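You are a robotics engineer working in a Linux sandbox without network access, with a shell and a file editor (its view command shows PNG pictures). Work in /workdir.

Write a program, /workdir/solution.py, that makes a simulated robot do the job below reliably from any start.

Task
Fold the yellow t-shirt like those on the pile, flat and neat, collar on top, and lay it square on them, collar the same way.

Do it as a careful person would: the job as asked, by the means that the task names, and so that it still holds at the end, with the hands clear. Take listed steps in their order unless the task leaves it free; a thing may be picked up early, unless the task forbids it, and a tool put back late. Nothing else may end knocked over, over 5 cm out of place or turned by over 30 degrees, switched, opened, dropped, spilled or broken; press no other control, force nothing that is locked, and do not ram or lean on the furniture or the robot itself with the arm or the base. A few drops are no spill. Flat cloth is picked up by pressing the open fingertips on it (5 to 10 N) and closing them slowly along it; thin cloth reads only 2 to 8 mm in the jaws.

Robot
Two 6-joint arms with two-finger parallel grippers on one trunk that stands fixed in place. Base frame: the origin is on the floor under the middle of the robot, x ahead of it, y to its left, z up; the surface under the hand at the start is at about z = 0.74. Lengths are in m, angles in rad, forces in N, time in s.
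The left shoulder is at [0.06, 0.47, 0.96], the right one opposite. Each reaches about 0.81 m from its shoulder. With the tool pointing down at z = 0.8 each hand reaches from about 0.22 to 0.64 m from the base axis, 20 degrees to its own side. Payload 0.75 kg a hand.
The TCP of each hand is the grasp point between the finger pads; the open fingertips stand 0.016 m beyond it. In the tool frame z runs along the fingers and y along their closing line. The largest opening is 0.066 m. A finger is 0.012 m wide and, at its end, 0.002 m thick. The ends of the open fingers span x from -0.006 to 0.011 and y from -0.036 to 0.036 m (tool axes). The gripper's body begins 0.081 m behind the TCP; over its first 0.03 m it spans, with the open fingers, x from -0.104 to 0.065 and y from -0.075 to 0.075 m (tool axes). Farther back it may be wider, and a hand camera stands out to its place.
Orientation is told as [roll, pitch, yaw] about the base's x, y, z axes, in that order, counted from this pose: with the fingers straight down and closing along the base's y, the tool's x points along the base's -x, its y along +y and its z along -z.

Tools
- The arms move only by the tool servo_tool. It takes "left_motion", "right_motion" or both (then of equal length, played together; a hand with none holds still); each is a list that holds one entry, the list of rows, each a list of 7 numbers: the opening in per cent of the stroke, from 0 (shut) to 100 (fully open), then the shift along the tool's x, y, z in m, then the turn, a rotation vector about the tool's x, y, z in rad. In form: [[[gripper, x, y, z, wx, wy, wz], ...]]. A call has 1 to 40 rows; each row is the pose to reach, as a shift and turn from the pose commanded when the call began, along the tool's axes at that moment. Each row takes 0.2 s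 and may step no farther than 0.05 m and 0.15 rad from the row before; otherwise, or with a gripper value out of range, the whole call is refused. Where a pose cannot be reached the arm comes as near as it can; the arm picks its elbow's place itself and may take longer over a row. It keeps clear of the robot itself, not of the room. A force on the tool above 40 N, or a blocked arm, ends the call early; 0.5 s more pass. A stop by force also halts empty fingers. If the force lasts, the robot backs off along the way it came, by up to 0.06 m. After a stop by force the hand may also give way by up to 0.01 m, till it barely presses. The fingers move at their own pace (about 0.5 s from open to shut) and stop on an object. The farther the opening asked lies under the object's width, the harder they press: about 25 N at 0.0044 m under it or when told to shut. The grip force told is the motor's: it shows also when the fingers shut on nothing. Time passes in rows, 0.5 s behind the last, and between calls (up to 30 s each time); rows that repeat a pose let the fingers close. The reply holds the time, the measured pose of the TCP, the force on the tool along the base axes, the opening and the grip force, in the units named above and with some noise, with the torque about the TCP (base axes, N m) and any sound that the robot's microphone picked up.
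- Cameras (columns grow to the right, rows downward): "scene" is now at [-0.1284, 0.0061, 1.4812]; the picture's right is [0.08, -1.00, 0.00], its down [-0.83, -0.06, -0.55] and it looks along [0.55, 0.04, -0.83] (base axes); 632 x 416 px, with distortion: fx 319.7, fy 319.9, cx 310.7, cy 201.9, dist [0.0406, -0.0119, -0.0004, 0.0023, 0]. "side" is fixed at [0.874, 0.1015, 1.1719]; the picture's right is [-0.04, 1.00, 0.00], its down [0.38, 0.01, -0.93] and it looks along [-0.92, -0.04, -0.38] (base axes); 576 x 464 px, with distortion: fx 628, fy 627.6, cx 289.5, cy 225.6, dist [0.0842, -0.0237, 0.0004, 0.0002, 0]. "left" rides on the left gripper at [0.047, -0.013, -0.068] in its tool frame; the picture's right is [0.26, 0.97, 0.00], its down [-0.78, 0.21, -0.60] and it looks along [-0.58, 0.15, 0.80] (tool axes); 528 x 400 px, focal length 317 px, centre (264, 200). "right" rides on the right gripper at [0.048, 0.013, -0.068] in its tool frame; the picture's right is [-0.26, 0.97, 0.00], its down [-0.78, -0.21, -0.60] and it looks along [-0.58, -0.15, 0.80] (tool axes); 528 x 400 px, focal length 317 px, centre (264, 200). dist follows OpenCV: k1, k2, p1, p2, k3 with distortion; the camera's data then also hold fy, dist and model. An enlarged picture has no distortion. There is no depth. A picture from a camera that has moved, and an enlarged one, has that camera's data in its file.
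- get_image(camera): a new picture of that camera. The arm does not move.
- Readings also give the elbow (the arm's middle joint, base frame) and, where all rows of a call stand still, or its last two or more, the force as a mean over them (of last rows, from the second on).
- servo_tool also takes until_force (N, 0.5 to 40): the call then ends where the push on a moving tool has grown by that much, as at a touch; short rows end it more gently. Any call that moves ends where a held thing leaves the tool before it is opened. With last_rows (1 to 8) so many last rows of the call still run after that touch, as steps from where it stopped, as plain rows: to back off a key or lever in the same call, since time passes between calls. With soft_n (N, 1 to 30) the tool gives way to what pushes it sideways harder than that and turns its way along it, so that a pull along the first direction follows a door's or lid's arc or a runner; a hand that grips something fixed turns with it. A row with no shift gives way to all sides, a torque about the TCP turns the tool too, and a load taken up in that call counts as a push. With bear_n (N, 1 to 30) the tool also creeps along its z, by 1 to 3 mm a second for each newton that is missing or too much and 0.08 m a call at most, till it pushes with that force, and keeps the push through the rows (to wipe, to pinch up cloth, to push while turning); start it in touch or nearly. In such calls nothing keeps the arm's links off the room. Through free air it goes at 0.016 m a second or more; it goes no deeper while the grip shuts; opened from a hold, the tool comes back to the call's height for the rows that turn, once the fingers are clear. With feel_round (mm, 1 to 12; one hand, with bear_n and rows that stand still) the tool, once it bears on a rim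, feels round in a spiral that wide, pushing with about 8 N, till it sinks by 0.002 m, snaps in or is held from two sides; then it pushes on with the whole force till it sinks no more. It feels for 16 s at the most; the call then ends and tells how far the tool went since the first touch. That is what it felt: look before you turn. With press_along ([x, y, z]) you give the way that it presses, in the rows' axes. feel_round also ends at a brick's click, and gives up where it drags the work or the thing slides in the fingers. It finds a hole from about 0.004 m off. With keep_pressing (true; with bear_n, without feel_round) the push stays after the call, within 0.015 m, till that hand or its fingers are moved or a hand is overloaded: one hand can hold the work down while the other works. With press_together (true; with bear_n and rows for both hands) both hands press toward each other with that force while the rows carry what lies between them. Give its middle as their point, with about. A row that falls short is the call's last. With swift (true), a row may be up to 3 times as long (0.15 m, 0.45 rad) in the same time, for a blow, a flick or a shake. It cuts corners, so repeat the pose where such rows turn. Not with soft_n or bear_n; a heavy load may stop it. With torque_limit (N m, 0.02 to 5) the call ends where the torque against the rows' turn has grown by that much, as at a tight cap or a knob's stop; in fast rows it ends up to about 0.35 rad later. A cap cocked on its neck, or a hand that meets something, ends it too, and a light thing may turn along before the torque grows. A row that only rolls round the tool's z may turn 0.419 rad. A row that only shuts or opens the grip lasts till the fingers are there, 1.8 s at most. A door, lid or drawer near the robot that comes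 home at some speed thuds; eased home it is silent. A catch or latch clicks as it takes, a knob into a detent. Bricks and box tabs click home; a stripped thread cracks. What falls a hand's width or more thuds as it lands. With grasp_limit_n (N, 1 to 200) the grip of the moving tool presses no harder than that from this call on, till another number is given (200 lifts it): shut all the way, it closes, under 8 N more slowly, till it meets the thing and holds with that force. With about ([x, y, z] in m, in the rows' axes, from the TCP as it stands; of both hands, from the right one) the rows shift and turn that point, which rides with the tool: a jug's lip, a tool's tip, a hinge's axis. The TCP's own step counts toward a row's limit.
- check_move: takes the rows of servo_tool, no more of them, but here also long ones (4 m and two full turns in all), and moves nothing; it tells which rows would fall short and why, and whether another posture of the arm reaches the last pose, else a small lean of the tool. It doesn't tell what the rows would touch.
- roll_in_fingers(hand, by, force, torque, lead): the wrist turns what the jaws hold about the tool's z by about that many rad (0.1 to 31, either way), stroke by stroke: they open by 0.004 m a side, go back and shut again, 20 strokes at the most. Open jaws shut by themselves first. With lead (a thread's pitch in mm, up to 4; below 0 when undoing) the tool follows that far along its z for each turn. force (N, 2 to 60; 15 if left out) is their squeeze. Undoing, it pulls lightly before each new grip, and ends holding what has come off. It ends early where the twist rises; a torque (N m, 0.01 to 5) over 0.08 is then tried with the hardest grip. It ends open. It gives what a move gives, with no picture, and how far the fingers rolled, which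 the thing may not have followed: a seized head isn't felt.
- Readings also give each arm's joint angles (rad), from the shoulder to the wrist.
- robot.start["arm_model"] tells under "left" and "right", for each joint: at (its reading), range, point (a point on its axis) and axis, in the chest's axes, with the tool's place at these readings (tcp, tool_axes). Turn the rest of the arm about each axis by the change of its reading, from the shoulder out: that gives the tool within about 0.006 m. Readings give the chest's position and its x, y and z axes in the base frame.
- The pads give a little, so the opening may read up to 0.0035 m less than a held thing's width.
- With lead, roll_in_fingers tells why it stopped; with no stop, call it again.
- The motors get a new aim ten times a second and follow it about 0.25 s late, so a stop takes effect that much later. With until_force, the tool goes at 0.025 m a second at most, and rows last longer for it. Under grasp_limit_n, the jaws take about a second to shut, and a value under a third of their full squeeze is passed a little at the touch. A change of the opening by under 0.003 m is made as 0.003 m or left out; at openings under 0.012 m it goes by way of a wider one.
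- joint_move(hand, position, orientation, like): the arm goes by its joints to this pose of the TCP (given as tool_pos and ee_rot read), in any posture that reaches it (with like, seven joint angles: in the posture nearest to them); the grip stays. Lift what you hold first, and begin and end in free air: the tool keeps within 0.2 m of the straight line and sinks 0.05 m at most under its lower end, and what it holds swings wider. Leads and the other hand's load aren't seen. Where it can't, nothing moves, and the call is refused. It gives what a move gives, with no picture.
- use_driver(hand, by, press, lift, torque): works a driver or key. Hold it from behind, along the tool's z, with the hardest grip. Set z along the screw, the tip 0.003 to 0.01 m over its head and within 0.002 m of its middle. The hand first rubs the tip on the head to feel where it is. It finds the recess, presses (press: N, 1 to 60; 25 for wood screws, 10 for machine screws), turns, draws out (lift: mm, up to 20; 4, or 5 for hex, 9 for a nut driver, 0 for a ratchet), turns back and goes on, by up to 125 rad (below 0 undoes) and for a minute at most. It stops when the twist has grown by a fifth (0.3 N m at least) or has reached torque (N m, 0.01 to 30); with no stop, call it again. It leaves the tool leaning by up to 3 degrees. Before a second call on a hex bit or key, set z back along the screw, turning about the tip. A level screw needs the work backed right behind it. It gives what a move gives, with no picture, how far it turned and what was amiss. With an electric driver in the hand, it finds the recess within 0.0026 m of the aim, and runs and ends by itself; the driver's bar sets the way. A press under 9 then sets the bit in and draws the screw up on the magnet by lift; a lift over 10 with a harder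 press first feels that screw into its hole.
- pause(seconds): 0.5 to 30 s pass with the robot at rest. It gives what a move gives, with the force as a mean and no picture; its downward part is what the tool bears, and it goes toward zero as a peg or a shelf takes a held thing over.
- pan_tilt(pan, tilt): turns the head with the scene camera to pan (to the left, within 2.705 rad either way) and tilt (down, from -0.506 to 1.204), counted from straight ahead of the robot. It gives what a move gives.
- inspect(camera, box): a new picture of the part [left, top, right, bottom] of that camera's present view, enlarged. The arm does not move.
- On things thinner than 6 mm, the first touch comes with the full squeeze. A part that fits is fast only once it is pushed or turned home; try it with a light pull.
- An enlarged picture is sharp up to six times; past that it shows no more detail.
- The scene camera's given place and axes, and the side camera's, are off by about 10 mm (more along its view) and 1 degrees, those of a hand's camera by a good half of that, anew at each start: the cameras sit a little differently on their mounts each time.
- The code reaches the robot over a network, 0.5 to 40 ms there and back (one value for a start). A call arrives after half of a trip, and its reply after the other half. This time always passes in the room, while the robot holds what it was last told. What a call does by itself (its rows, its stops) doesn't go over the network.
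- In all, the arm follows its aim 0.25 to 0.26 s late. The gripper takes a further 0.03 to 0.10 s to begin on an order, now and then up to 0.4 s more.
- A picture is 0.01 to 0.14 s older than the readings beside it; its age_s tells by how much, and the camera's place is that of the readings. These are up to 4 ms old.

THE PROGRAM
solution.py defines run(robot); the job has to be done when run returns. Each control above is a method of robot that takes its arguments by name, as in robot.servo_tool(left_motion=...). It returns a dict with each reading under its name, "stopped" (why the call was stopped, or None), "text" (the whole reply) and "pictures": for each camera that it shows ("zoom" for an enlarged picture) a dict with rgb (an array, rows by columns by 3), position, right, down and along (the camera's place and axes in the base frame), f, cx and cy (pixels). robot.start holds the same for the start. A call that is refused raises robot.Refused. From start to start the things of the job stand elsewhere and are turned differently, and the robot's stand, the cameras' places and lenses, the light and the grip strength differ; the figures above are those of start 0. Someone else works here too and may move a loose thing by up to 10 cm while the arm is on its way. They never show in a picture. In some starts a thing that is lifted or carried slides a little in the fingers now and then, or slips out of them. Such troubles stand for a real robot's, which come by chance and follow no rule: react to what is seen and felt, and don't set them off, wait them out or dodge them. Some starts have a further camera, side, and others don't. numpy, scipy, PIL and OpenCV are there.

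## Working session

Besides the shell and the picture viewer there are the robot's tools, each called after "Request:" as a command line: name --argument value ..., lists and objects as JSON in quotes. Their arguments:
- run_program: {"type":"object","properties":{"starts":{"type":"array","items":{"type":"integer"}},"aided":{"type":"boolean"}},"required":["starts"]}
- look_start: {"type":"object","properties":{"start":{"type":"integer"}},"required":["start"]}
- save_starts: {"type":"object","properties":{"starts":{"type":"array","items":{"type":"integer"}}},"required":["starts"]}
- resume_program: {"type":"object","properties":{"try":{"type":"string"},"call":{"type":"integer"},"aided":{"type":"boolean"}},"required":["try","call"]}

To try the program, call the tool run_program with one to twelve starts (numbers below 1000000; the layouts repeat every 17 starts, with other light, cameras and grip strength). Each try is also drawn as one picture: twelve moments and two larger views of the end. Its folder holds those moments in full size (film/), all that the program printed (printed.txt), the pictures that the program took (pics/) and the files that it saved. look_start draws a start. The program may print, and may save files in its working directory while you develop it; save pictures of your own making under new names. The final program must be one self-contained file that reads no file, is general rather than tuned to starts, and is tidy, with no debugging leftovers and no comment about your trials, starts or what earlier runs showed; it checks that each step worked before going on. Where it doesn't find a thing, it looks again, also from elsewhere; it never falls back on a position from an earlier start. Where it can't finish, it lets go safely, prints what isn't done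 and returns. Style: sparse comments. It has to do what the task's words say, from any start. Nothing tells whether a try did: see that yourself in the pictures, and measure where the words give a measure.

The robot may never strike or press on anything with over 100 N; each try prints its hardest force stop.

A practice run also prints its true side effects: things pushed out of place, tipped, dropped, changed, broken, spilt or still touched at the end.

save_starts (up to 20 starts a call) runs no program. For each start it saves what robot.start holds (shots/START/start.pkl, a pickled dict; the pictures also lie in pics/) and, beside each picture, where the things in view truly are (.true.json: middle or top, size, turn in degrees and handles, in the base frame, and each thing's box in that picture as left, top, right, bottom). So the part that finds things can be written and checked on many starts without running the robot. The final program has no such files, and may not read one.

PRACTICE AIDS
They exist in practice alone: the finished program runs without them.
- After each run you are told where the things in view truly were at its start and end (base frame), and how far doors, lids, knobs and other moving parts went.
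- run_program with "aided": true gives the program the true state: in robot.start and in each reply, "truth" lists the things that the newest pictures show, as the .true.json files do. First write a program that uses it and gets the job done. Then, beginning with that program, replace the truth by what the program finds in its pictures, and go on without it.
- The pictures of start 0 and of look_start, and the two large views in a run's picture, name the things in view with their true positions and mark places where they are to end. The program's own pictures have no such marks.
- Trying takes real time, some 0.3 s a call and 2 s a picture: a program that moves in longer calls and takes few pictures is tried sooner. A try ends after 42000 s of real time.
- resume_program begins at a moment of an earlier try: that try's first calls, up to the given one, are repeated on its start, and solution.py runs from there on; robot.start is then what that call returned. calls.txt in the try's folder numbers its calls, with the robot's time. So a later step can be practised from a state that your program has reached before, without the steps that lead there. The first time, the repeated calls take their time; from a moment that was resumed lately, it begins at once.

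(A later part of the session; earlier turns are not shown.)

View /workdir/dev/m0.png

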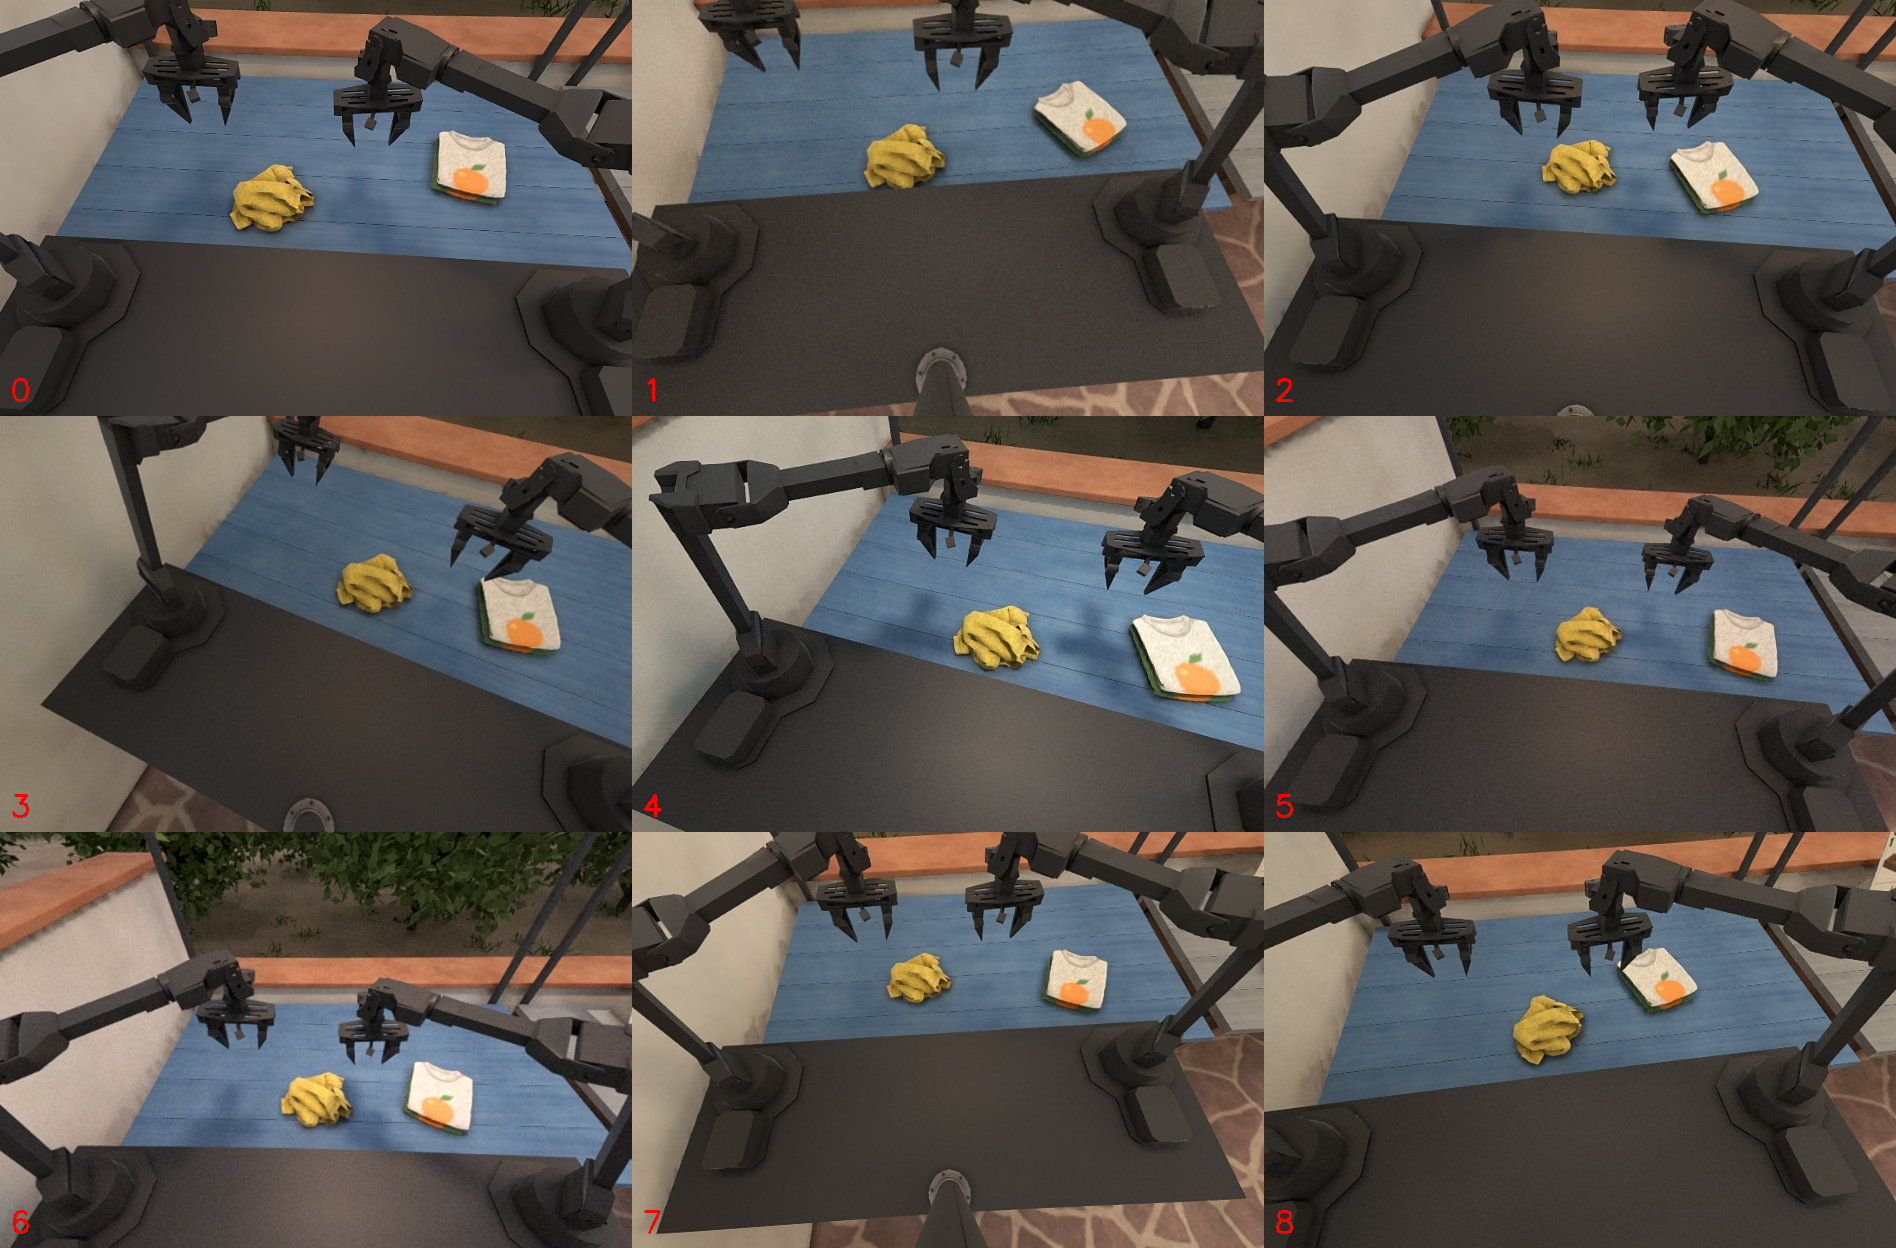

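View /workdir/dev/m1.png

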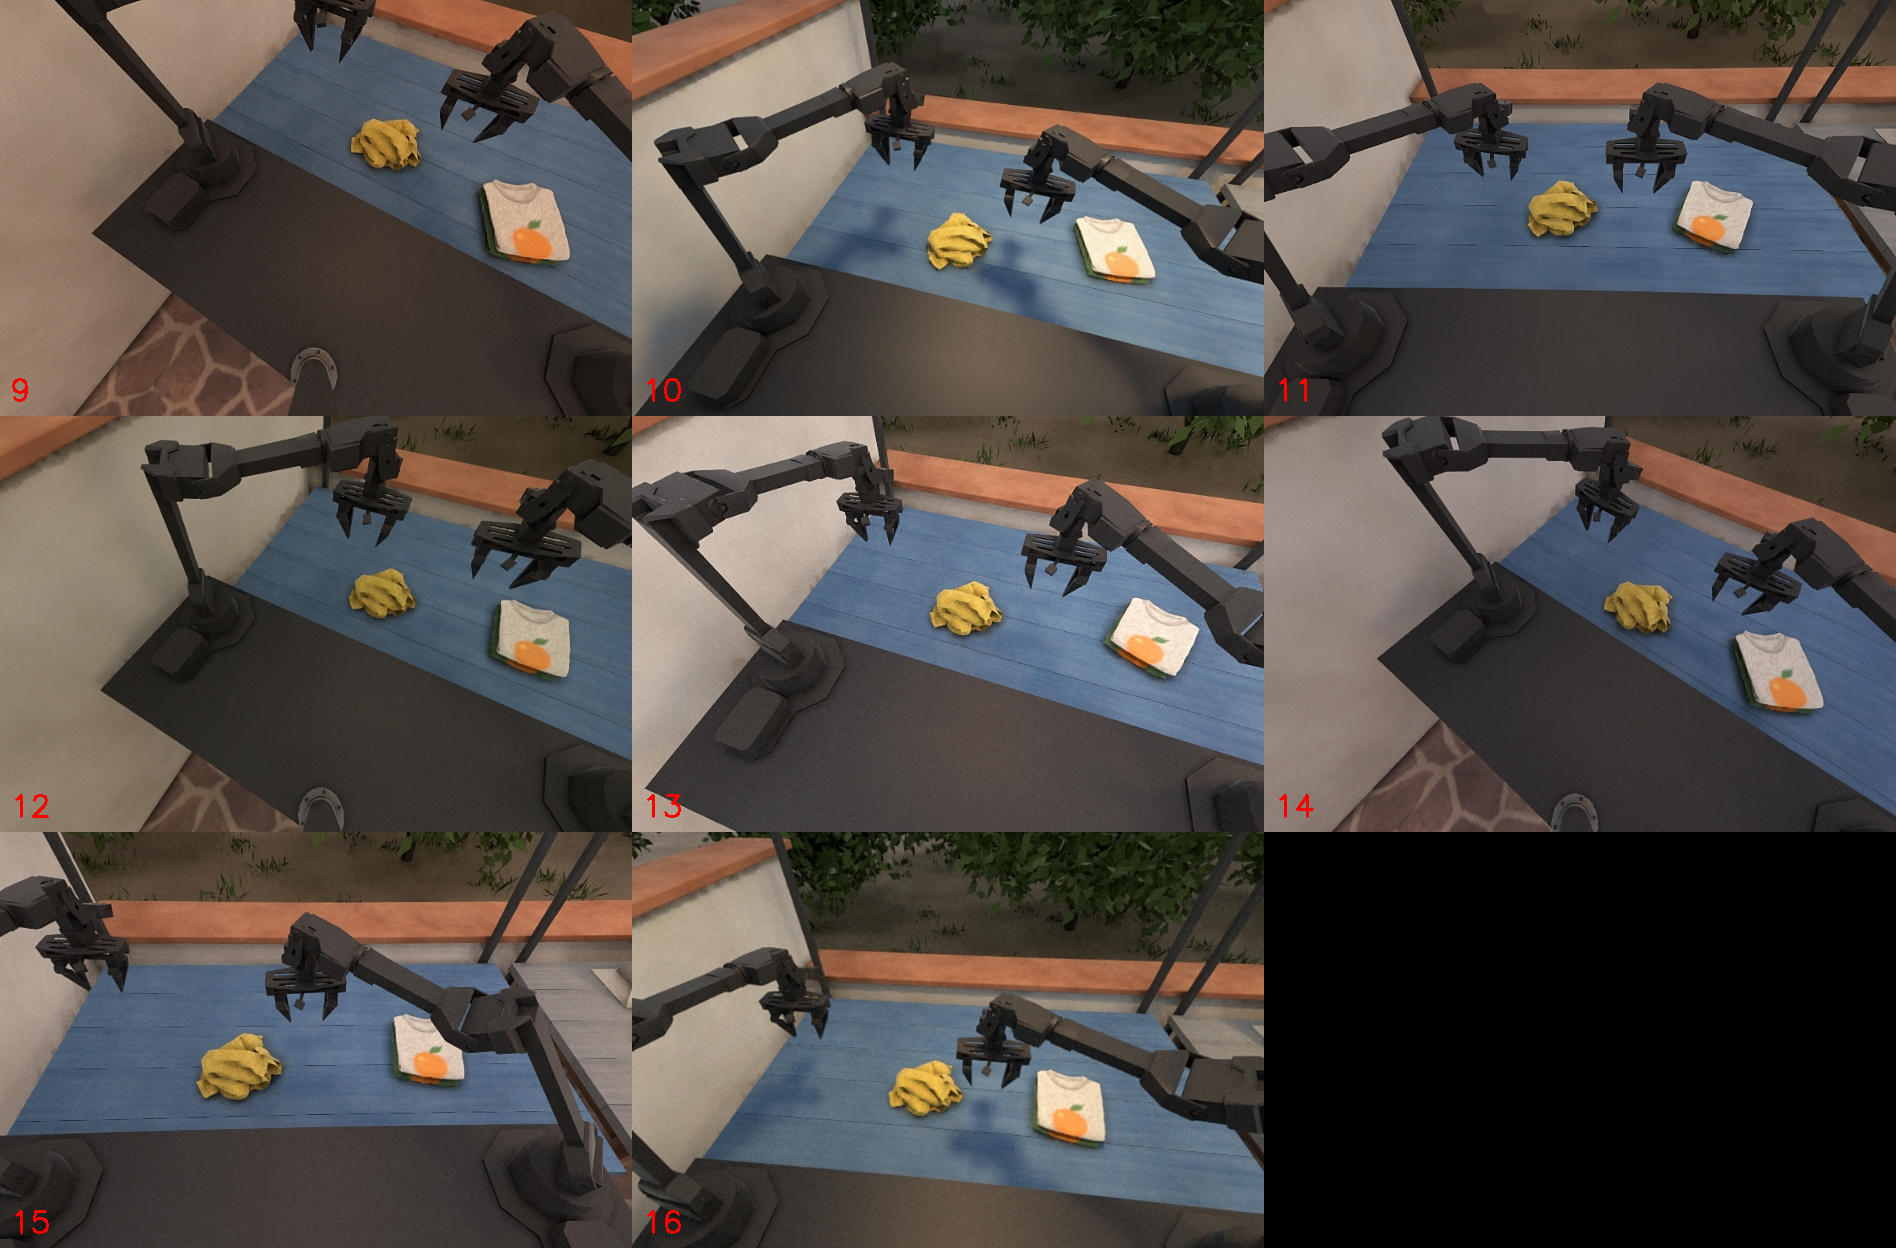

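```bash
cd /workdir; python3 -c "
import json,pickle
for s in range(17):
    print(s)
    for t in json.load(open(f'shots/{s}/pics/000_scene.true.json'))['things']:
        t.pop('box'); print('   ',t)
    d=pickle.load(open(f'shots/{s}/start.pkl','rb'))
    print('   ',d['left_tool_pos'],d['right_tool_pos'],d['chest position'],d['pictures']['side']['position'],d['arm_model']['left']['point'][1])
"; python3 -c "import mujoco; print(mujoco.__version__)"
```

```text
0
    {'name': 'yellow t-shirt', 'centre': [0.356, 0.144, 0.768], 'corners': [[0.345, 0.032, 0.751], [0.475, 0.1, 0.747], [0.356, 0.243, 0.778], [0.261, 0.218, 0.753]], 'top_z': 0.813, 'own_corners': [[0.292, 0.159, 0.742], [0.325, 0.073, 0.742], [0.356, 0.047, 0.741], [0.308, 0.224, 0.741]], 'lies_open': 0.2, 'neck': [0.456, 0.128, 0.742]}
    {'name': 'folded white t-shirt', 'centre': [0.507, -0.398, 0.771], 'size': [0.189, 0.229, 0.021], 'yaw': -103.0, 'tilt': 0, 'foot_top_z': [0.761, 0.782]}
    {'name': 'folded green t-shirt', 'centre': [0.505, -0.396, 0.75], 'size': [0.189, 0.229, 0.021], 'yaw': -106.0, 'tilt': 0, 'foot_top_z': [0.738, 0.762]}
    [0.3444, 0.2361, 1.045] [0.3447, -0.0737, 1.0011] [0.0001, -0.0002, 0.96] [0.874  0.1015 1.1719] [0.06, 0.47, 0.0]
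1
    {'name': 'yellow t-shirt', 'centre': [0.31, 0.058, 0.768], 'corners': [[0.278, -0.049, 0.751], [0.418, -0.007, 0.747], [0.329, 0.156, 0.778], [0.231, 0.149, 0.753]], 'top_z': 0.813, 'own_corners': [[0.25, 0.085, 0.742], [0.266, -0.005, 0.742], [0.292, -0.037, 0.741], [0.278, 0.146, 0.741]], 'lies_open': 0.2, 'neck': [0.406, 0.024, 0.742]}
    [0.3748, 0.272, 1.0262] [0.2798, -0.0695, 1.0502] [0.0001, 0.0, 0.96] [0.8015 0.3511 1.1968] [0.06, 0.47, 0.0]
2
    {'name': 'yellow t-shirt', 'centre': [0.432, 0.026, 0.768], 'corners': [[0.373, -0.07, 0.751], [0.519, -0.065, 0.747], [0.475, 0.115, 0.778], [0.379, 0.133, 0.753]], 'top_z': 0.813, 'own_corners': [[0.381, 0.067, 0.742], [0.372, -0.024, 0.742], [0.389, -0.061, 0.741], [0.424, 0.119, 0.741]], 'lies_open': 0.21, 'neck': [0.515, -0.033, 0.742]}
    {'name': 'folded white t-shirt', 'centre': [0.43, -0.359, 0.771], 'size': [0.189, 0.229, 0.021], 'yaw': -68.0, 'tilt': 0, 'foot_top_z': [0.761, 0.782]}
    {'name': 'folded green t-shirt', 'centre': [0.428, -0.356, 0.75], 'size': [0.189, 0.229, 0.021], 'yaw': -70.0, 'tilt': 0, 'foot_top_z': [0.738, 0.762]}
    [0.2709, 0.1011, 1.0773] [0.3166, -0.1555, 1.0661] [-0.0002, 0.0001, 0.96] [-0.1446  0.4358  1.1697] [0.06, 0.47, 0.0]
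3
    {'name': 'yellow t-shirt', 'centre': [0.407, 0.064, 0.768], 'corners': [[0.407, -0.048, 0.751], [0.529, 0.033, 0.747], [0.396, 0.163, 0.778], [0.305, 0.127, 0.753]], 'top_z': 0.813, 'own_corners': [[0.342, 0.072, 0.742], [0.383, -0.01, 0.742], [0.417, -0.032, 0.741], [0.351, 0.139, 0.741]], 'lies_open': 0.2, 'neck': [0.508, 0.058, 0.742]}
    {'name': 'folded white t-shirt', 'centre': [0.476, -0.321, 0.771], 'size': [0.189, 0.229, 0.021], 'yaw': -75.0, 'tilt': 0, 'foot_top_z': [0.761, 0.782]}
    {'name': 'folded green t-shirt', 'centre': [0.475, -0.312, 0.75], 'size': [0.189, 0.229, 0.021], 'yaw': -78.0, 'tilt': 0, 'foot_top_z': [0.738, 0.762]}
    [0.461, 0.3126, 1.0046] [0.3341, -0.1124, 1.0162] [0.0001, -0.0001, 0.9598] [ 0.9709 -0.0842  1.0716] [0.06, 0.47, 0.0]
4
    {'name': 'yellow t-shirt', 'centre': [0.335, 0.037, 0.768], 'corners': [[0.299, -0.069, 0.751], [0.441, -0.032, 0.747], [0.358, 0.134, 0.778], [0.26, 0.13, 0.753]], 'top_z': 0.813, 'own_corners': [[0.276, 0.066, 0.742], [0.288, -0.025, 0.742], [0.313, -0.057, 0.741], [0.307, 0.126, 0.741]], 'lies_open': 0.2, 'neck': [0.429, -0.002, 0.742]}
    {'name': 'folded white t-shirt', 'centre': [0.412, -0.398, 0.771], 'size': [0.189, 0.229, 0.021], 'yaw': -75.0, 'tilt': 0, 'foot_top_z': [0.761, 0.782]}
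    {'name': 'folded green t-shirt', 'centre': [0.411, -0.389, 0.75], 'size': [0.189, 0.229, 0.021], 'yaw': -77.0, 'tilt': 0, 'foot_top_z': [0.738, 0.762]}
    [0.3153, 0.1607, 1.0364] [0.3746, -0.183, 0.991] [0.0001, -0.0, 0.96] [0.7128 0.4341 1.0807] [0.06, 0.47, 0.0]
5
    {'name': 'yellow t-shirt', 'centre': [0.369, -0.013, 0.768], 'corners': [[0.369, -0.126, 0.751], [0.491, -0.045, 0.747], [0.359, 0.086, 0.778], [0.268, 0.051, 0.753]], 'top_z': 0.813, 'own_corners': [[0.304, -0.004, 0.742], [0.344, -0.087, 0.742], [0.378, -0.11, 0.741], [0.314, 0.062, 0.741]], 'lies_open': 0.21, 'neck': [0.47, -0.02, 0.742]}
    {'name': 'folded white t-shirt', 'centre': [0.395, -0.503, 0.771], 'size': [0.189, 0.229, 0.021], 'yaw': -105.0, 'tilt': 0, 'foot_top_z': [0.761, 0.782]}
    {'name': 'folded green t-shirt', 'centre': [0.393, -0.5, 0.75], 'size': [0.189, 0.229, 0.021], 'yaw': -107.0, 'tilt': 0, 'foot_top_z': [0.738, 0.762]}
    [0.3204, 0.1483, 1.057] [0.3722, -0.1886, 0.9964] [0.0002, 0.0, 0.9599] [ 0.8847 -0.1341  1.0984] [0.06, 0.47, 0.0]
6
    {'name': 'yellow t-shirt', 'centre': [0.37, 0.004, 0.768], 'corners': [[0.31, -0.091, 0.751], [0.456, -0.089, 0.747], [0.415, 0.093, 0.778], [0.319, 0.112, 0.753]], 'top_z': 0.813, 'own_corners': [[0.32, 0.046, 0.742], [0.31, -0.045, 0.742], [0.326, -0.082, 0.741], [0.364, 0.097, 0.741]], 'lies_open': 0.21, 'neck': [0.452, -0.056, 0.742]}
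    {'name': 'folded white t-shirt', 'centre': [0.399, -0.386, 0.771], 'size': [0.189, 0.229, 0.021], 'yaw': -114.0, 'tilt': 0, 'foot_top_z': [0.761, 0.782]}
    {'name': 'folded green t-shirt', 'centre': [0.397, -0.377, 0.75], 'size': [0.189, 0.229, 0.021], 'yaw': -116.0, 'tilt': 0, 'foot_top_z': [0.738, 0.762]}
    [0.3072, 0.1752, 1.0719] [0.3306, -0.1212, 1.0007] [-0.0002, -0.0, 0.9599] [0.8548 0.2155 1.1278] [0.06, 0.47, 0.0]
7
    {'name': 'yellow t-shirt', 'centre': [0.435, 0.064, 0.768], 'corners': [[0.393, -0.039, 0.751], [0.536, -0.012, 0.747], [0.465, 0.16, 0.778], [0.367, 0.163, 0.753]], 'top_z': 0.813, 'own_corners': [[0.379, 0.098, 0.742], [0.384, 0.006, 0.742], [0.407, -0.028, 0.741], [0.413, 0.155, 0.741]], 'lies_open': 0.21, 'neck': [0.527, 0.02, 0.742]}
    {'name': 'folded white t-shirt', 'centre': [0.394, -0.471, 0.771], 'size': [0.189, 0.229, 0.021], 'yaw': -113.0, 'tilt': 0, 'foot_top_z': [0.761, 0.782]}
    {'name': 'folded green t-shirt', 'centre': [0.392, -0.462, 0.75], 'size': [0.189, 0.229, 0.021], 'yaw': -115.0, 'tilt': 0, 'foot_top_z': [0.738, 0.762]}
    [0.324, 0.1407, 1.0626] [0.3221, -0.1448, 1.0508] [0.0002, -0.0, 0.9599] [0.8929 0.1346 1.2026] [0.06, 0.47, 0.0]
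8
    {'name': 'yellow t-shirt', 'centre': [0.367, -0.008, 0.768], 'corners': [[0.393, -0.117, 0.751], [0.494, -0.01, 0.747], [0.335, 0.086, 0.778], [0.254, 0.031, 0.753]], 'top_z': 0.813, 'own_corners': [[0.302, -0.014, 0.742], [0.361, -0.085, 0.742], [0.399, -0.099, 0.741], [0.296, 0.053, 0.741]], 'lies_open': 0.21, 'neck': [0.468, 0.01, 0.742]}
    {'name': 'folded white t-shirt', 'centre': [0.512, -0.364, 0.771], 'size': [0.189, 0.229, 0.021], 'yaw': -73.0, 'tilt': 0, 'foot_top_z': [0.761, 0.782]}
    {'name': 'folded green t-shirt', 'centre': [0.51, -0.357, 0.75], 'size': [0.189, 0.229, 0.021], 'yaw': -75.0, 'tilt': 0, 'foot_top_z': [0.738, 0.762]}
    [0.376, 0.1814, 0.9999] [0.3207, -0.1473, 1.0238] [-0.0, 0.0, 0.9598] [0.8962 0.0073 1.0786] [0.06, 0.47, 0.0]
9
    {'name': 'yellow t-shirt', 'centre': [0.437, 0.112, 0.768], 'corners': [[0.406, 0.005, 0.751], [0.546, 0.049, 0.747], [0.455, 0.21, 0.778], [0.357, 0.202, 0.753]], 'top_z': 0.813, 'own_corners': [[0.377, 0.139, 0.742], [0.393, 0.048, 0.742], [0.42, 0.017, 0.741], [0.404, 0.2, 0.741]], 'lies_open': 0.2, 'neck': [0.533, 0.079, 0.742]}
    {'name': 'folded white t-shirt', 'centre': [0.387, -0.295, 0.771], 'size': [0.189, 0.229, 0.021], 'yaw': -65.0, 'tilt': 0, 'foot_top_z': [0.761, 0.782]}
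    {'name': 'folded green t-shirt', 'centre': [0.384, -0.294, 0.75], 'size': [0.189, 0.229, 0.021], 'yaw': -68.0, 'tilt': 0, 'foot_top_z': [0.738, 0.762]}
    [0.3076, 0.283, 1.0939] [0.3511, -0.032, 0.9987] [0.0, 0.0, 0.96] [1.2348 0.1354 1.312 ] [0.06, 0.47, 0.0]
10
    {'name': 'yellow t-shirt', 'centre': [0.408, 0.106, 0.768], 'corners': [[0.439, -0.002, 0.751], [0.535, 0.108, 0.747], [0.372, 0.199, 0.778], [0.294, 0.14, 0.753]], 'top_z': 0.813, 'own_corners': [[0.343, 0.097, 0.742], [0.405, 0.028, 0.742], [0.444, 0.016, 0.741], [0.335, 0.163, 0.741]], 'lies_open': 0.21, 'neck': [0.508, 0.127, 0.742]}
    {'name': 'folded white t-shirt', 'centre': [0.506, -0.365, 0.771], 'size': [0.189, 0.229, 0.021], 'yaw': -82.0, 'tilt': 0, 'foot_top_z': [0.761, 0.782]}
    {'name': 'folded green t-shirt', 'centre': [0.506, -0.356, 0.75], 'size': [0.189, 0.229, 0.021], 'yaw': -84.0, 'tilt': 0, 'foot_top_z': [0.738, 0.762]}
    [0.3711, 0.2477, 1.0792] [0.3474, -0.0599, 1.003] [0.0001, 0.0, 0.9599] [0.797  0.5124 1.0613] [0.06, 0.47, 0.0]
11
    {'name': 'yellow t-shirt', 'centre': [0.479, 0.067, 0.768], 'corners': [[0.476, -0.045, 0.751], [0.6, 0.032, 0.747], [0.472, 0.166, 0.778], [0.379, 0.134, 0.753]], 'top_z': 0.813, 'own_corners': [[0.414, 0.077, 0.742], [0.453, -0.006, 0.742], [0.486, -0.029, 0.741], [0.425, 0.144, 0.741]], 'lies_open': 0.2, 'neck': [0.58, 0.058, 0.742]}
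    {'name': 'folded white t-shirt', 'centre': [0.467, -0.392, 0.771], 'size': [0.189, 0.229, 0.021], 'yaw': -119.0, 'tilt': 0, 'foot_top_z': [0.761, 0.782]}
    {'name': 'folded green t-shirt', 'centre': [0.465, -0.384, 0.75], 'size': [0.189, 0.229, 0.021], 'yaw': -121.0, 'tilt': 0, 'foot_top_z': [0.738, 0.762]}
    [0.3934, 0.2065, 0.9923] [0.334, -0.1142, 1.0144] [-0.0001, 0.0001, 0.9601] [0.9393 0.1775 1.1791] [0.06, 0.47, 0.0]
12
    {'name': 'yellow t-shirt', 'centre': [0.42, 0.076, 0.768], 'corners': [[0.415, -0.036, 0.751], [0.541, 0.039, 0.747], [0.414, 0.175, 0.778], [0.321, 0.144, 0.753]], 'top_z': 0.813, 'own_corners': [[0.355, 0.088, 0.742], [0.392, 0.004, 0.742], [0.425, -0.021, 0.741], [0.368, 0.154, 0.741]], 'lies_open': 0.2, 'neck': [0.521, 0.065, 0.742]}
    {'name': 'folded white t-shirt', 'centre': [0.461, -0.359, 0.771], 'size': [0.189, 0.229, 0.021], 'yaw': -88.0, 'tilt': 0, 'foot_top_z': [0.761, 0.782]}
    {'name': 'folded green t-shirt', 'centre': [0.459, -0.355, 0.75], 'size': [0.189, 0.229, 0.021], 'yaw': -90.0, 'tilt': 0, 'foot_top_z': [0.738, 0.762]}
    [0.3185, 0.1532, 1.0603] [0.3282, -0.129, 1.0492] [0.0001, 0.0, 0.9601] [0.6882 0.4984 1.1497] [0.06, 0.47, 0.0]
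13
    {'name': 'yellow t-shirt', 'centre': [0.43, 0.149, 0.768], 'corners': [[0.416, 0.038, 0.751], [0.547, 0.102, 0.747], [0.433, 0.249, 0.778], [0.338, 0.226, 0.753]], 'top_z': 0.813, 'own_corners': [[0.367, 0.166, 0.742], [0.397, 0.079, 0.742], [0.427, 0.052, 0.741], [0.385, 0.231, 0.741]], 'lies_open': 0.2, 'neck': [0.53, 0.13, 0.742]}
    {'name': 'folded white t-shirt', 'centre': [0.503, -0.381, 0.771], 'size': [0.189, 0.229, 0.021], 'yaw': -113.0, 'tilt': 0, 'foot_top_z': [0.761, 0.782]}
    {'name': 'folded green t-shirt', 'centre': [0.501, -0.372, 0.75], 'size': [0.189, 0.229, 0.021], 'yaw': -115.0, 'tilt': 0, 'foot_top_z': [0.738, 0.762]}
    [0.3982, 0.3927, 0.9982] [0.3507, -0.0362, 1.0093] [-0.0, -0.0001, 0.96] [0.8565 0.4559 1.1984] [0.06, 0.47, 0.0]
14
    {'name': 'yellow t-shirt', 'centre': [0.363, 0.149, 0.768], 'corners': [[0.328, 0.042, 0.751], [0.469, 0.081, 0.747], [0.385, 0.246, 0.778], [0.287, 0.241, 0.753]], 'top_z': 0.813, 'own_corners': [[0.304, 0.177, 0.742], [0.317, 0.087, 0.742], [0.342, 0.054, 0.741], [0.334, 0.238, 0.741]], 'lies_open': 0.2, 'neck': [0.458, 0.111, 0.742]}
    {'name': 'folded white t-shirt', 'centre': [0.407, -0.255, 0.771], 'size': [0.189, 0.229, 0.021], 'yaw': -57.0, 'tilt': 0, 'foot_top_z': [0.761, 0.782]}
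    {'name': 'folded green t-shirt', 'centre': [0.402, -0.256, 0.75], 'size': [0.189, 0.229, 0.021], 'yaw': -59.0, 'tilt': 0, 'foot_top_z': [0.738, 0.762]}
    [0.3161, 0.3095, 1.0149] [0.3499, -0.0406, 0.9697] [-0.0, -0.0, 0.96] [0.8049 0.361  1.1645] [0.06, 0.47, 0.0]
15
    {'name': 'yellow t-shirt', 'centre': [0.389, 0.153, 0.768], 'corners': [[0.369, 0.042, 0.751], [0.504, 0.099, 0.747], [0.398, 0.252, 0.778], [0.302, 0.234, 0.753]], 'top_z': 0.813, 'own_corners': [[0.327, 0.173, 0.742], [0.352, 0.085, 0.742], [0.381, 0.056, 0.741], [0.349, 0.237, 0.741]], 'lies_open': 0.21, 'neck': [0.488, 0.128, 0.742]}
    {'name': 'folded white t-shirt', 'centre': [0.45, -0.369, 0.771], 'size': [0.189, 0.229, 0.021], 'yaw': -99.0, 'tilt': 0, 'foot_top_z': [0.761, 0.782]}
    {'name': 'folded green t-shirt', 'centre': [0.448, -0.371, 0.75], 'size': [0.189, 0.229, 0.021], 'yaw': -102.0, 'tilt': 0, 'foot_top_z': [0.738, 0.762]}
    [0.4247, 0.4037, 1.0202] [0.3516, -0.0253, 1.0] [0.0001, 0.0001, 0.9601] [0.9249 0.2038 1.2106] [0.06, 0.47, 0.0]
16
    {'name': 'yellow t-shirt', 'centre': [0.478, 0.121, 0.768], 'corners': [[0.439, 0.016, 0.751], [0.582, 0.049, 0.747], [0.504, 0.217, 0.778], [0.406, 0.217, 0.753]], 'top_z': 0.813, 'own_corners': [[0.421, 0.152, 0.742], [0.43, 0.061, 0.742], [0.453, 0.028, 0.741], [0.453, 0.211, 0.741]], 'lies_open': 0.2, 'neck': [0.571, 0.08, 0.742]}
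    {'name': 'folded white t-shirt', 'centre': [0.46, -0.297, 0.771], 'size': [0.189, 0.229, 0.021], 'yaw': -101.0, 'tilt': 0, 'foot_top_z': [0.761, 0.782]}
    {'name': 'folded green t-shirt', 'centre': [0.459, -0.297, 0.75], 'size': [0.189, 0.229, 0.021], 'yaw': -103.0, 'tilt': 0, 'foot_top_z': [0.738, 0.762]}
    [0.4325, 0.4063, 1.0057] [0.3491, -0.0467, 0.9696] [-0.0, 0.0, 0.9601] [1.0037 0.0625 1.0557] [0.06, 0.47, 0.0]
3.10.0
```

```bash
cd /workdir; cat > solution.py <<'E'
import numpy as np, time, cv2
from scipy.spatial.transform import Rotation as Rot
R0=np.diag([-1.,1,-1])
def rot(r,h): return Rot.from_euler('xyz',r[h+'_ee_rot']).as_matrix()@R0
def show(r):
    print({k:(list(v) if k=='pictures' else v) for k,v in r.items() if k not in('arm_model',)})
def run(robot):
    r=robot.start
    print([a for a in dir(robot) if not a.startswith('_')])
    t=time.time()
    m={}
    for h,s in(('left',1),('right',-1)):
        R=rot(r,h); d=R.T@(np.array([0.33,0.5*s,1.1])-r[h+'_tool_pos'])
        m[h+'_motion']=[[[100,*(d*(i+1)/10),0,0,0] for i in range(10)]]
    r=robot.servo_tool(**m); show(r); print(time.time()-t)
    r=robot.pan_tilt(pan=0,tilt=0.85); show(r); print(time.time()-t)
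    r=robot.get_image(camera='scene'); show(r); print(time.time()-t)
    r=robot.inspect(camera='scene',box=[200,160,340,280]); show(r); print(time.time()-t)
    print({k:(v.shape if k=='rgb' else v) for k,v in r['pictures']['zoom'].items()})
    r=robot.inspect(camera='scene',box=[380,140,520,260]); show(r); print(time.time()-t)
    r=robot.inspect(camera='scene',box=[100,80,500,340]); show(r); print(time.time()-t)
    print({k:(v.shape if k=='rgb' else v) for k,v in r['pictures']['zoom'].items()})
    r=robot.check_move(left_motion=[[[100,0,0,0.5,0,0,0]]]); show(r)
    r=robot.pause(seconds=5); show(r); print(time.time()-t)
E
```

```text
(no output)
```

Request:
run_program --starts '[0]' --aided true

```text
start 0: the program ran to its end; ended at 9 s after 8 calls; force stops 0; side effects: none; picture: runs/002_start0/film.png
truly, at the start (base frame, m): yellow t-shirt middle [0.356, 0.144, 0.768], its own corners (two of the hem, then the upper outer ends) [[0.292, 0.159, 0.742], [0.325, 0.073, 0.742], [0.356, 0.047, 0.741], [0.308, 0.224, 0.741]], the middle of its top edge [0.456, 0.128, 0.742], 20% lying open; folded white t-shirt middle [0.507, -0.398, 0.771], turned -103.0 degrees; folded green t-shirt middle [0.505, -0.396, 0.75], turned -106.0 degrees
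truly, at the end (base frame, m): yellow t-shirt middle [0.356, 0.144, 0.768], its own corners (two of the hem, then the upper outer ends) [[0.292, 0.159, 0.742], [0.325, 0.073, 0.742], [0.356, 0.047, 0.741], [0.308, 0.224, 0.741]], the middle of its top edge [0.456, 0.128, 0.742], 20% lying open; folded white t-shirt middle [0.507, -0.398, 0.771], turned -103.0 degrees; folded green t-shirt middle [0.505, -0.396, 0.75], turned -106.0 degrees
ize': [0.189, 0.229, 0.021], 'yaw': -106.0, 'tilt': 0, 'foot_top_z': [0.738, 0.762]}], 'pictures': []}
{'stopped': None, 'text': 't: 9.3\nleft_tool_pos: [0.3296, 0.4983, 1.0956]\nleft_ee_rot: [-0.002, 0.023, 0.0]\nleft_force: [1.6, 0.1, -1.2]\nleft_mean force: [1.55, -0.07, -2.48]\nleft_torque: [0.06, -0.18, 0.04]\nleft_width: 0.0659\nleft_finger_force: 0.1\nleft_joint angles: [-0.105, -0.271, 0.0, 1.74, 0.0, 1.696, -0.105]\nleft_elbow: [0.0372, 0.4681, 1.265]\nright_tool_pos: [0.3292, -0.499, 1.0941]\nright_ee_rot: [0.009, 0.016, 0.002]\nright_force: [1.4, 0.2, -2.1]\nright_mean force: [0.48, 0.01, -2.71]\nright_torque: [-0.03, -0.16, -0.05]\nright_width: 0.0659\nright_finger_force: 0.0\nright_joint angles: [-0.112, -0.276, 0.0, 1.751, 0.007, 1.684, -0.115]\nright_elbow: [0.0362, -0.4668, 1.2651]\nchest position: [0.0001, -0.0002, 0.96]\nchest axes: [[1.0, 0.0, 0.0], [0.0, 1.0, 0.0], [0.0, 0.0, 1.0]]\nhead pan, tilt: [0.0, 0.848]', 't': 9.3, 'left_tool_pos': [0.3296, 0.4983, 1.0956], 'left_ee_rot': [-0.002, 0.023, 0.0], 'left_force': [1.6, 0.1, -1.2], 'left_mean force': [1.55, -0.07, -2.48], 'left_torque': [0.06, -0.18, 0.04], 'left_width': 0.0659, 'left_finger_force': 0.1, 'left_joint angles': [-0.105, -0.271, 0.0, 1.74, 0.0, 1.696, -0.105], 'left_elbow': [0.0372, 0.4681, 1.265], 'right_tool_pos': [0.3292, -0.499, 1.0941], 'right_ee_rot':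 [0.009, 0.016, 0.002], 'right_force': [1.4, 0.2, -2.1], 'right_mean force': [0.48, 0.01, -2.71], 'right_torque': [-0.03, -0.16, -0.05], 'right_width': 0.0659, 'right_finger_force': 0.0, 'right_joint angles': [-0.112, -0.276, 0.0, 1.751, 0.007, 1.684, -0.115], 'right_elbow': [0.0362, -0.4668, 1.2651], 'chest position': [0.0001, -0.0002, 0.96], 'chest axes': [[1.0, 0.0, 0.0], [0.0, 1.0, 0.0], [0.0, 0.0, 1.0]], 'head pan, tilt': [0.0, 0.848], 'truth': [{'name': 'yellow t-shirt', 'centre': [0.356, 0.144, 0.768], 'corners': [[0.345, 0.032, 0.751], [0.475, 0.1, 0.747], [0.356, 0.243, 0.778], [0.261, 0.218, 0.753]], 'top_z': 0.813, 'own_corners': [[0.292, 0.159, 0.742], [0.325, 0.073, 0.742], [0.356, 0.047, 0.741], [0.308, 0.224, 0.741]], 'lies_open': 0.2, 'neck': [0.456, 0.128, 0.742]}, {'name': 'folded white t-shirt', 'centre': [0.507, -0.398, 0.771], 'size': [0.189, 0.229, 0.021], 'yaw': -103.0, 'tilt': 0, 'foot_top_z': [0.761, 0.782]}, {'name': 'folded green t-shirt', 'centre': [0.505, -0.396, 0.75], 'size': [0.189, 0.229, 0.021], 'yaw': -106.0, 'tilt': 0, 'foot_top_z': [0.738, 0.762]}], 'pictures': []}
19.525798320770264
```

```bash
cd /workdir; ls -R | grep -v 000_ | head -80
```

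```text
.:
dev
pics
runs
shots
solution.py
start0

./dev:
m0.png
m1.png
mont.py

./pics:

./runs:
002_start0

./runs/002_start0:
calls.txt
film
film.png
pics
printed.txt
solution.py

./runs/002_start0/film:
00_0s.png
01_0s.png
02_4s.png
03_4s.png
04_4s.png
05_4s.png
06_9s.png
07_9s.png
08_9s.png
09_9s.png
10_9s.png
11_9s.png

./runs/002_start0/pics:
003_scene.json
003_scene.png
004_zoom.json
004_zoom.png
005_zoom.json
005_zoom.png
006_zoom.json
006_zoom.png

./shots:
0
1
10
11
12
13
14
15
16
2
3
4
5
6
7
8
9

./shots/0:
pics
start.pkl

./shots/0/pics:

./shots/1:
pics
start.pkl

./shots/1/pics:
```

```bash
cd /workdir/runs/002_start0; cat calls.txt | cut -c1-300; cut -c1-420 printed.txt | grep -v "^{'stopped"; grep -a "check\|reach" printed.txt | cut -c1-900
```

```text
1 2.6 s servo_tool
2 3.7 s pan_tilt
3 3.7 s get_image
4 3.7 s inspect
5 3.8 s inspect
6 3.8 s inspect
7 3.8 s check_move
8 9.3 s pause
['Refused', 'start']
4.412409067153931
6.544066429138184
7.890010356903076
8.634904861450195
{'position': array([-1.1880e-01,  1.0000e-04,  1.4927e+00]), 'right': array([ 5.e-04, -1.e+00,  0.e+00]), 'down': array([-7.506e-01, -4.000e-04, -6.608e-01]), 'along': array([ 6.608e-01,  3.000e-04, -7.506e-01]), 'f': 1108.0, 'cx': 456.6, 'cy': 144.8, 'age_s': 0.12, 'rgb': (415, 632, 3)}
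9.340559720993042
10.055564641952515
{'position': array([-1.1880e-01,  1.0000e-04,  1.4927e+00]), 'right': array([ 5.e-04, -1.e+00,  0.e+00]), 'down': array([-7.505e-01, -3.000e-04, -6.608e-01]), 'along': array([ 6.608e-01,  3.000e-04, -7.505e-01]), 'f': 511.9, 'cx': 333.7, 'cy': 194.6, 'age_s': 0.114, 'rgb': (415, 632, 3)}
19.525798320770264
{'stopped': None, 'text': 'every row is in reach', 'every row is in reach': '', 'truth': [{'name': 'yellow t-shirt', 'centre': [0.356, 0.144, 0.768], 'corners': [[0.345, 0.032, 0.751], [0.475, 0.1, 0.747], [0.356, 0.243, 0.778], [0.261, 0.218, 0.753]], 'top_z': 0.813, 'own_corners': [[0.292, 0.159, 0.742], [0.325, 0.073, 0.742], [0.356, 0.047, 0.741], [0.308, 0.224, 0.741]], 'lies_open': 0.2, 'neck': [0.456, 0.128, 0.742]}, {'name': 'folded white t-shirt', 'centre': [0.507, -0.398, 0.771], 'size': [0.189, 0.229, 0.021], 'yaw': -103.0, 'tilt': 0, 'foot_top_z': [0.761, 0.782]}, {'name': 'folded green t-shirt', 'centre': [0.505, -0.396, 0.75], 'size': [0.189, 0.229, 0.021], 'yaw': -106.0, 'tilt': 0, 'foot_top_z': [0.738, 0.762]}], 'pictures': []}
```

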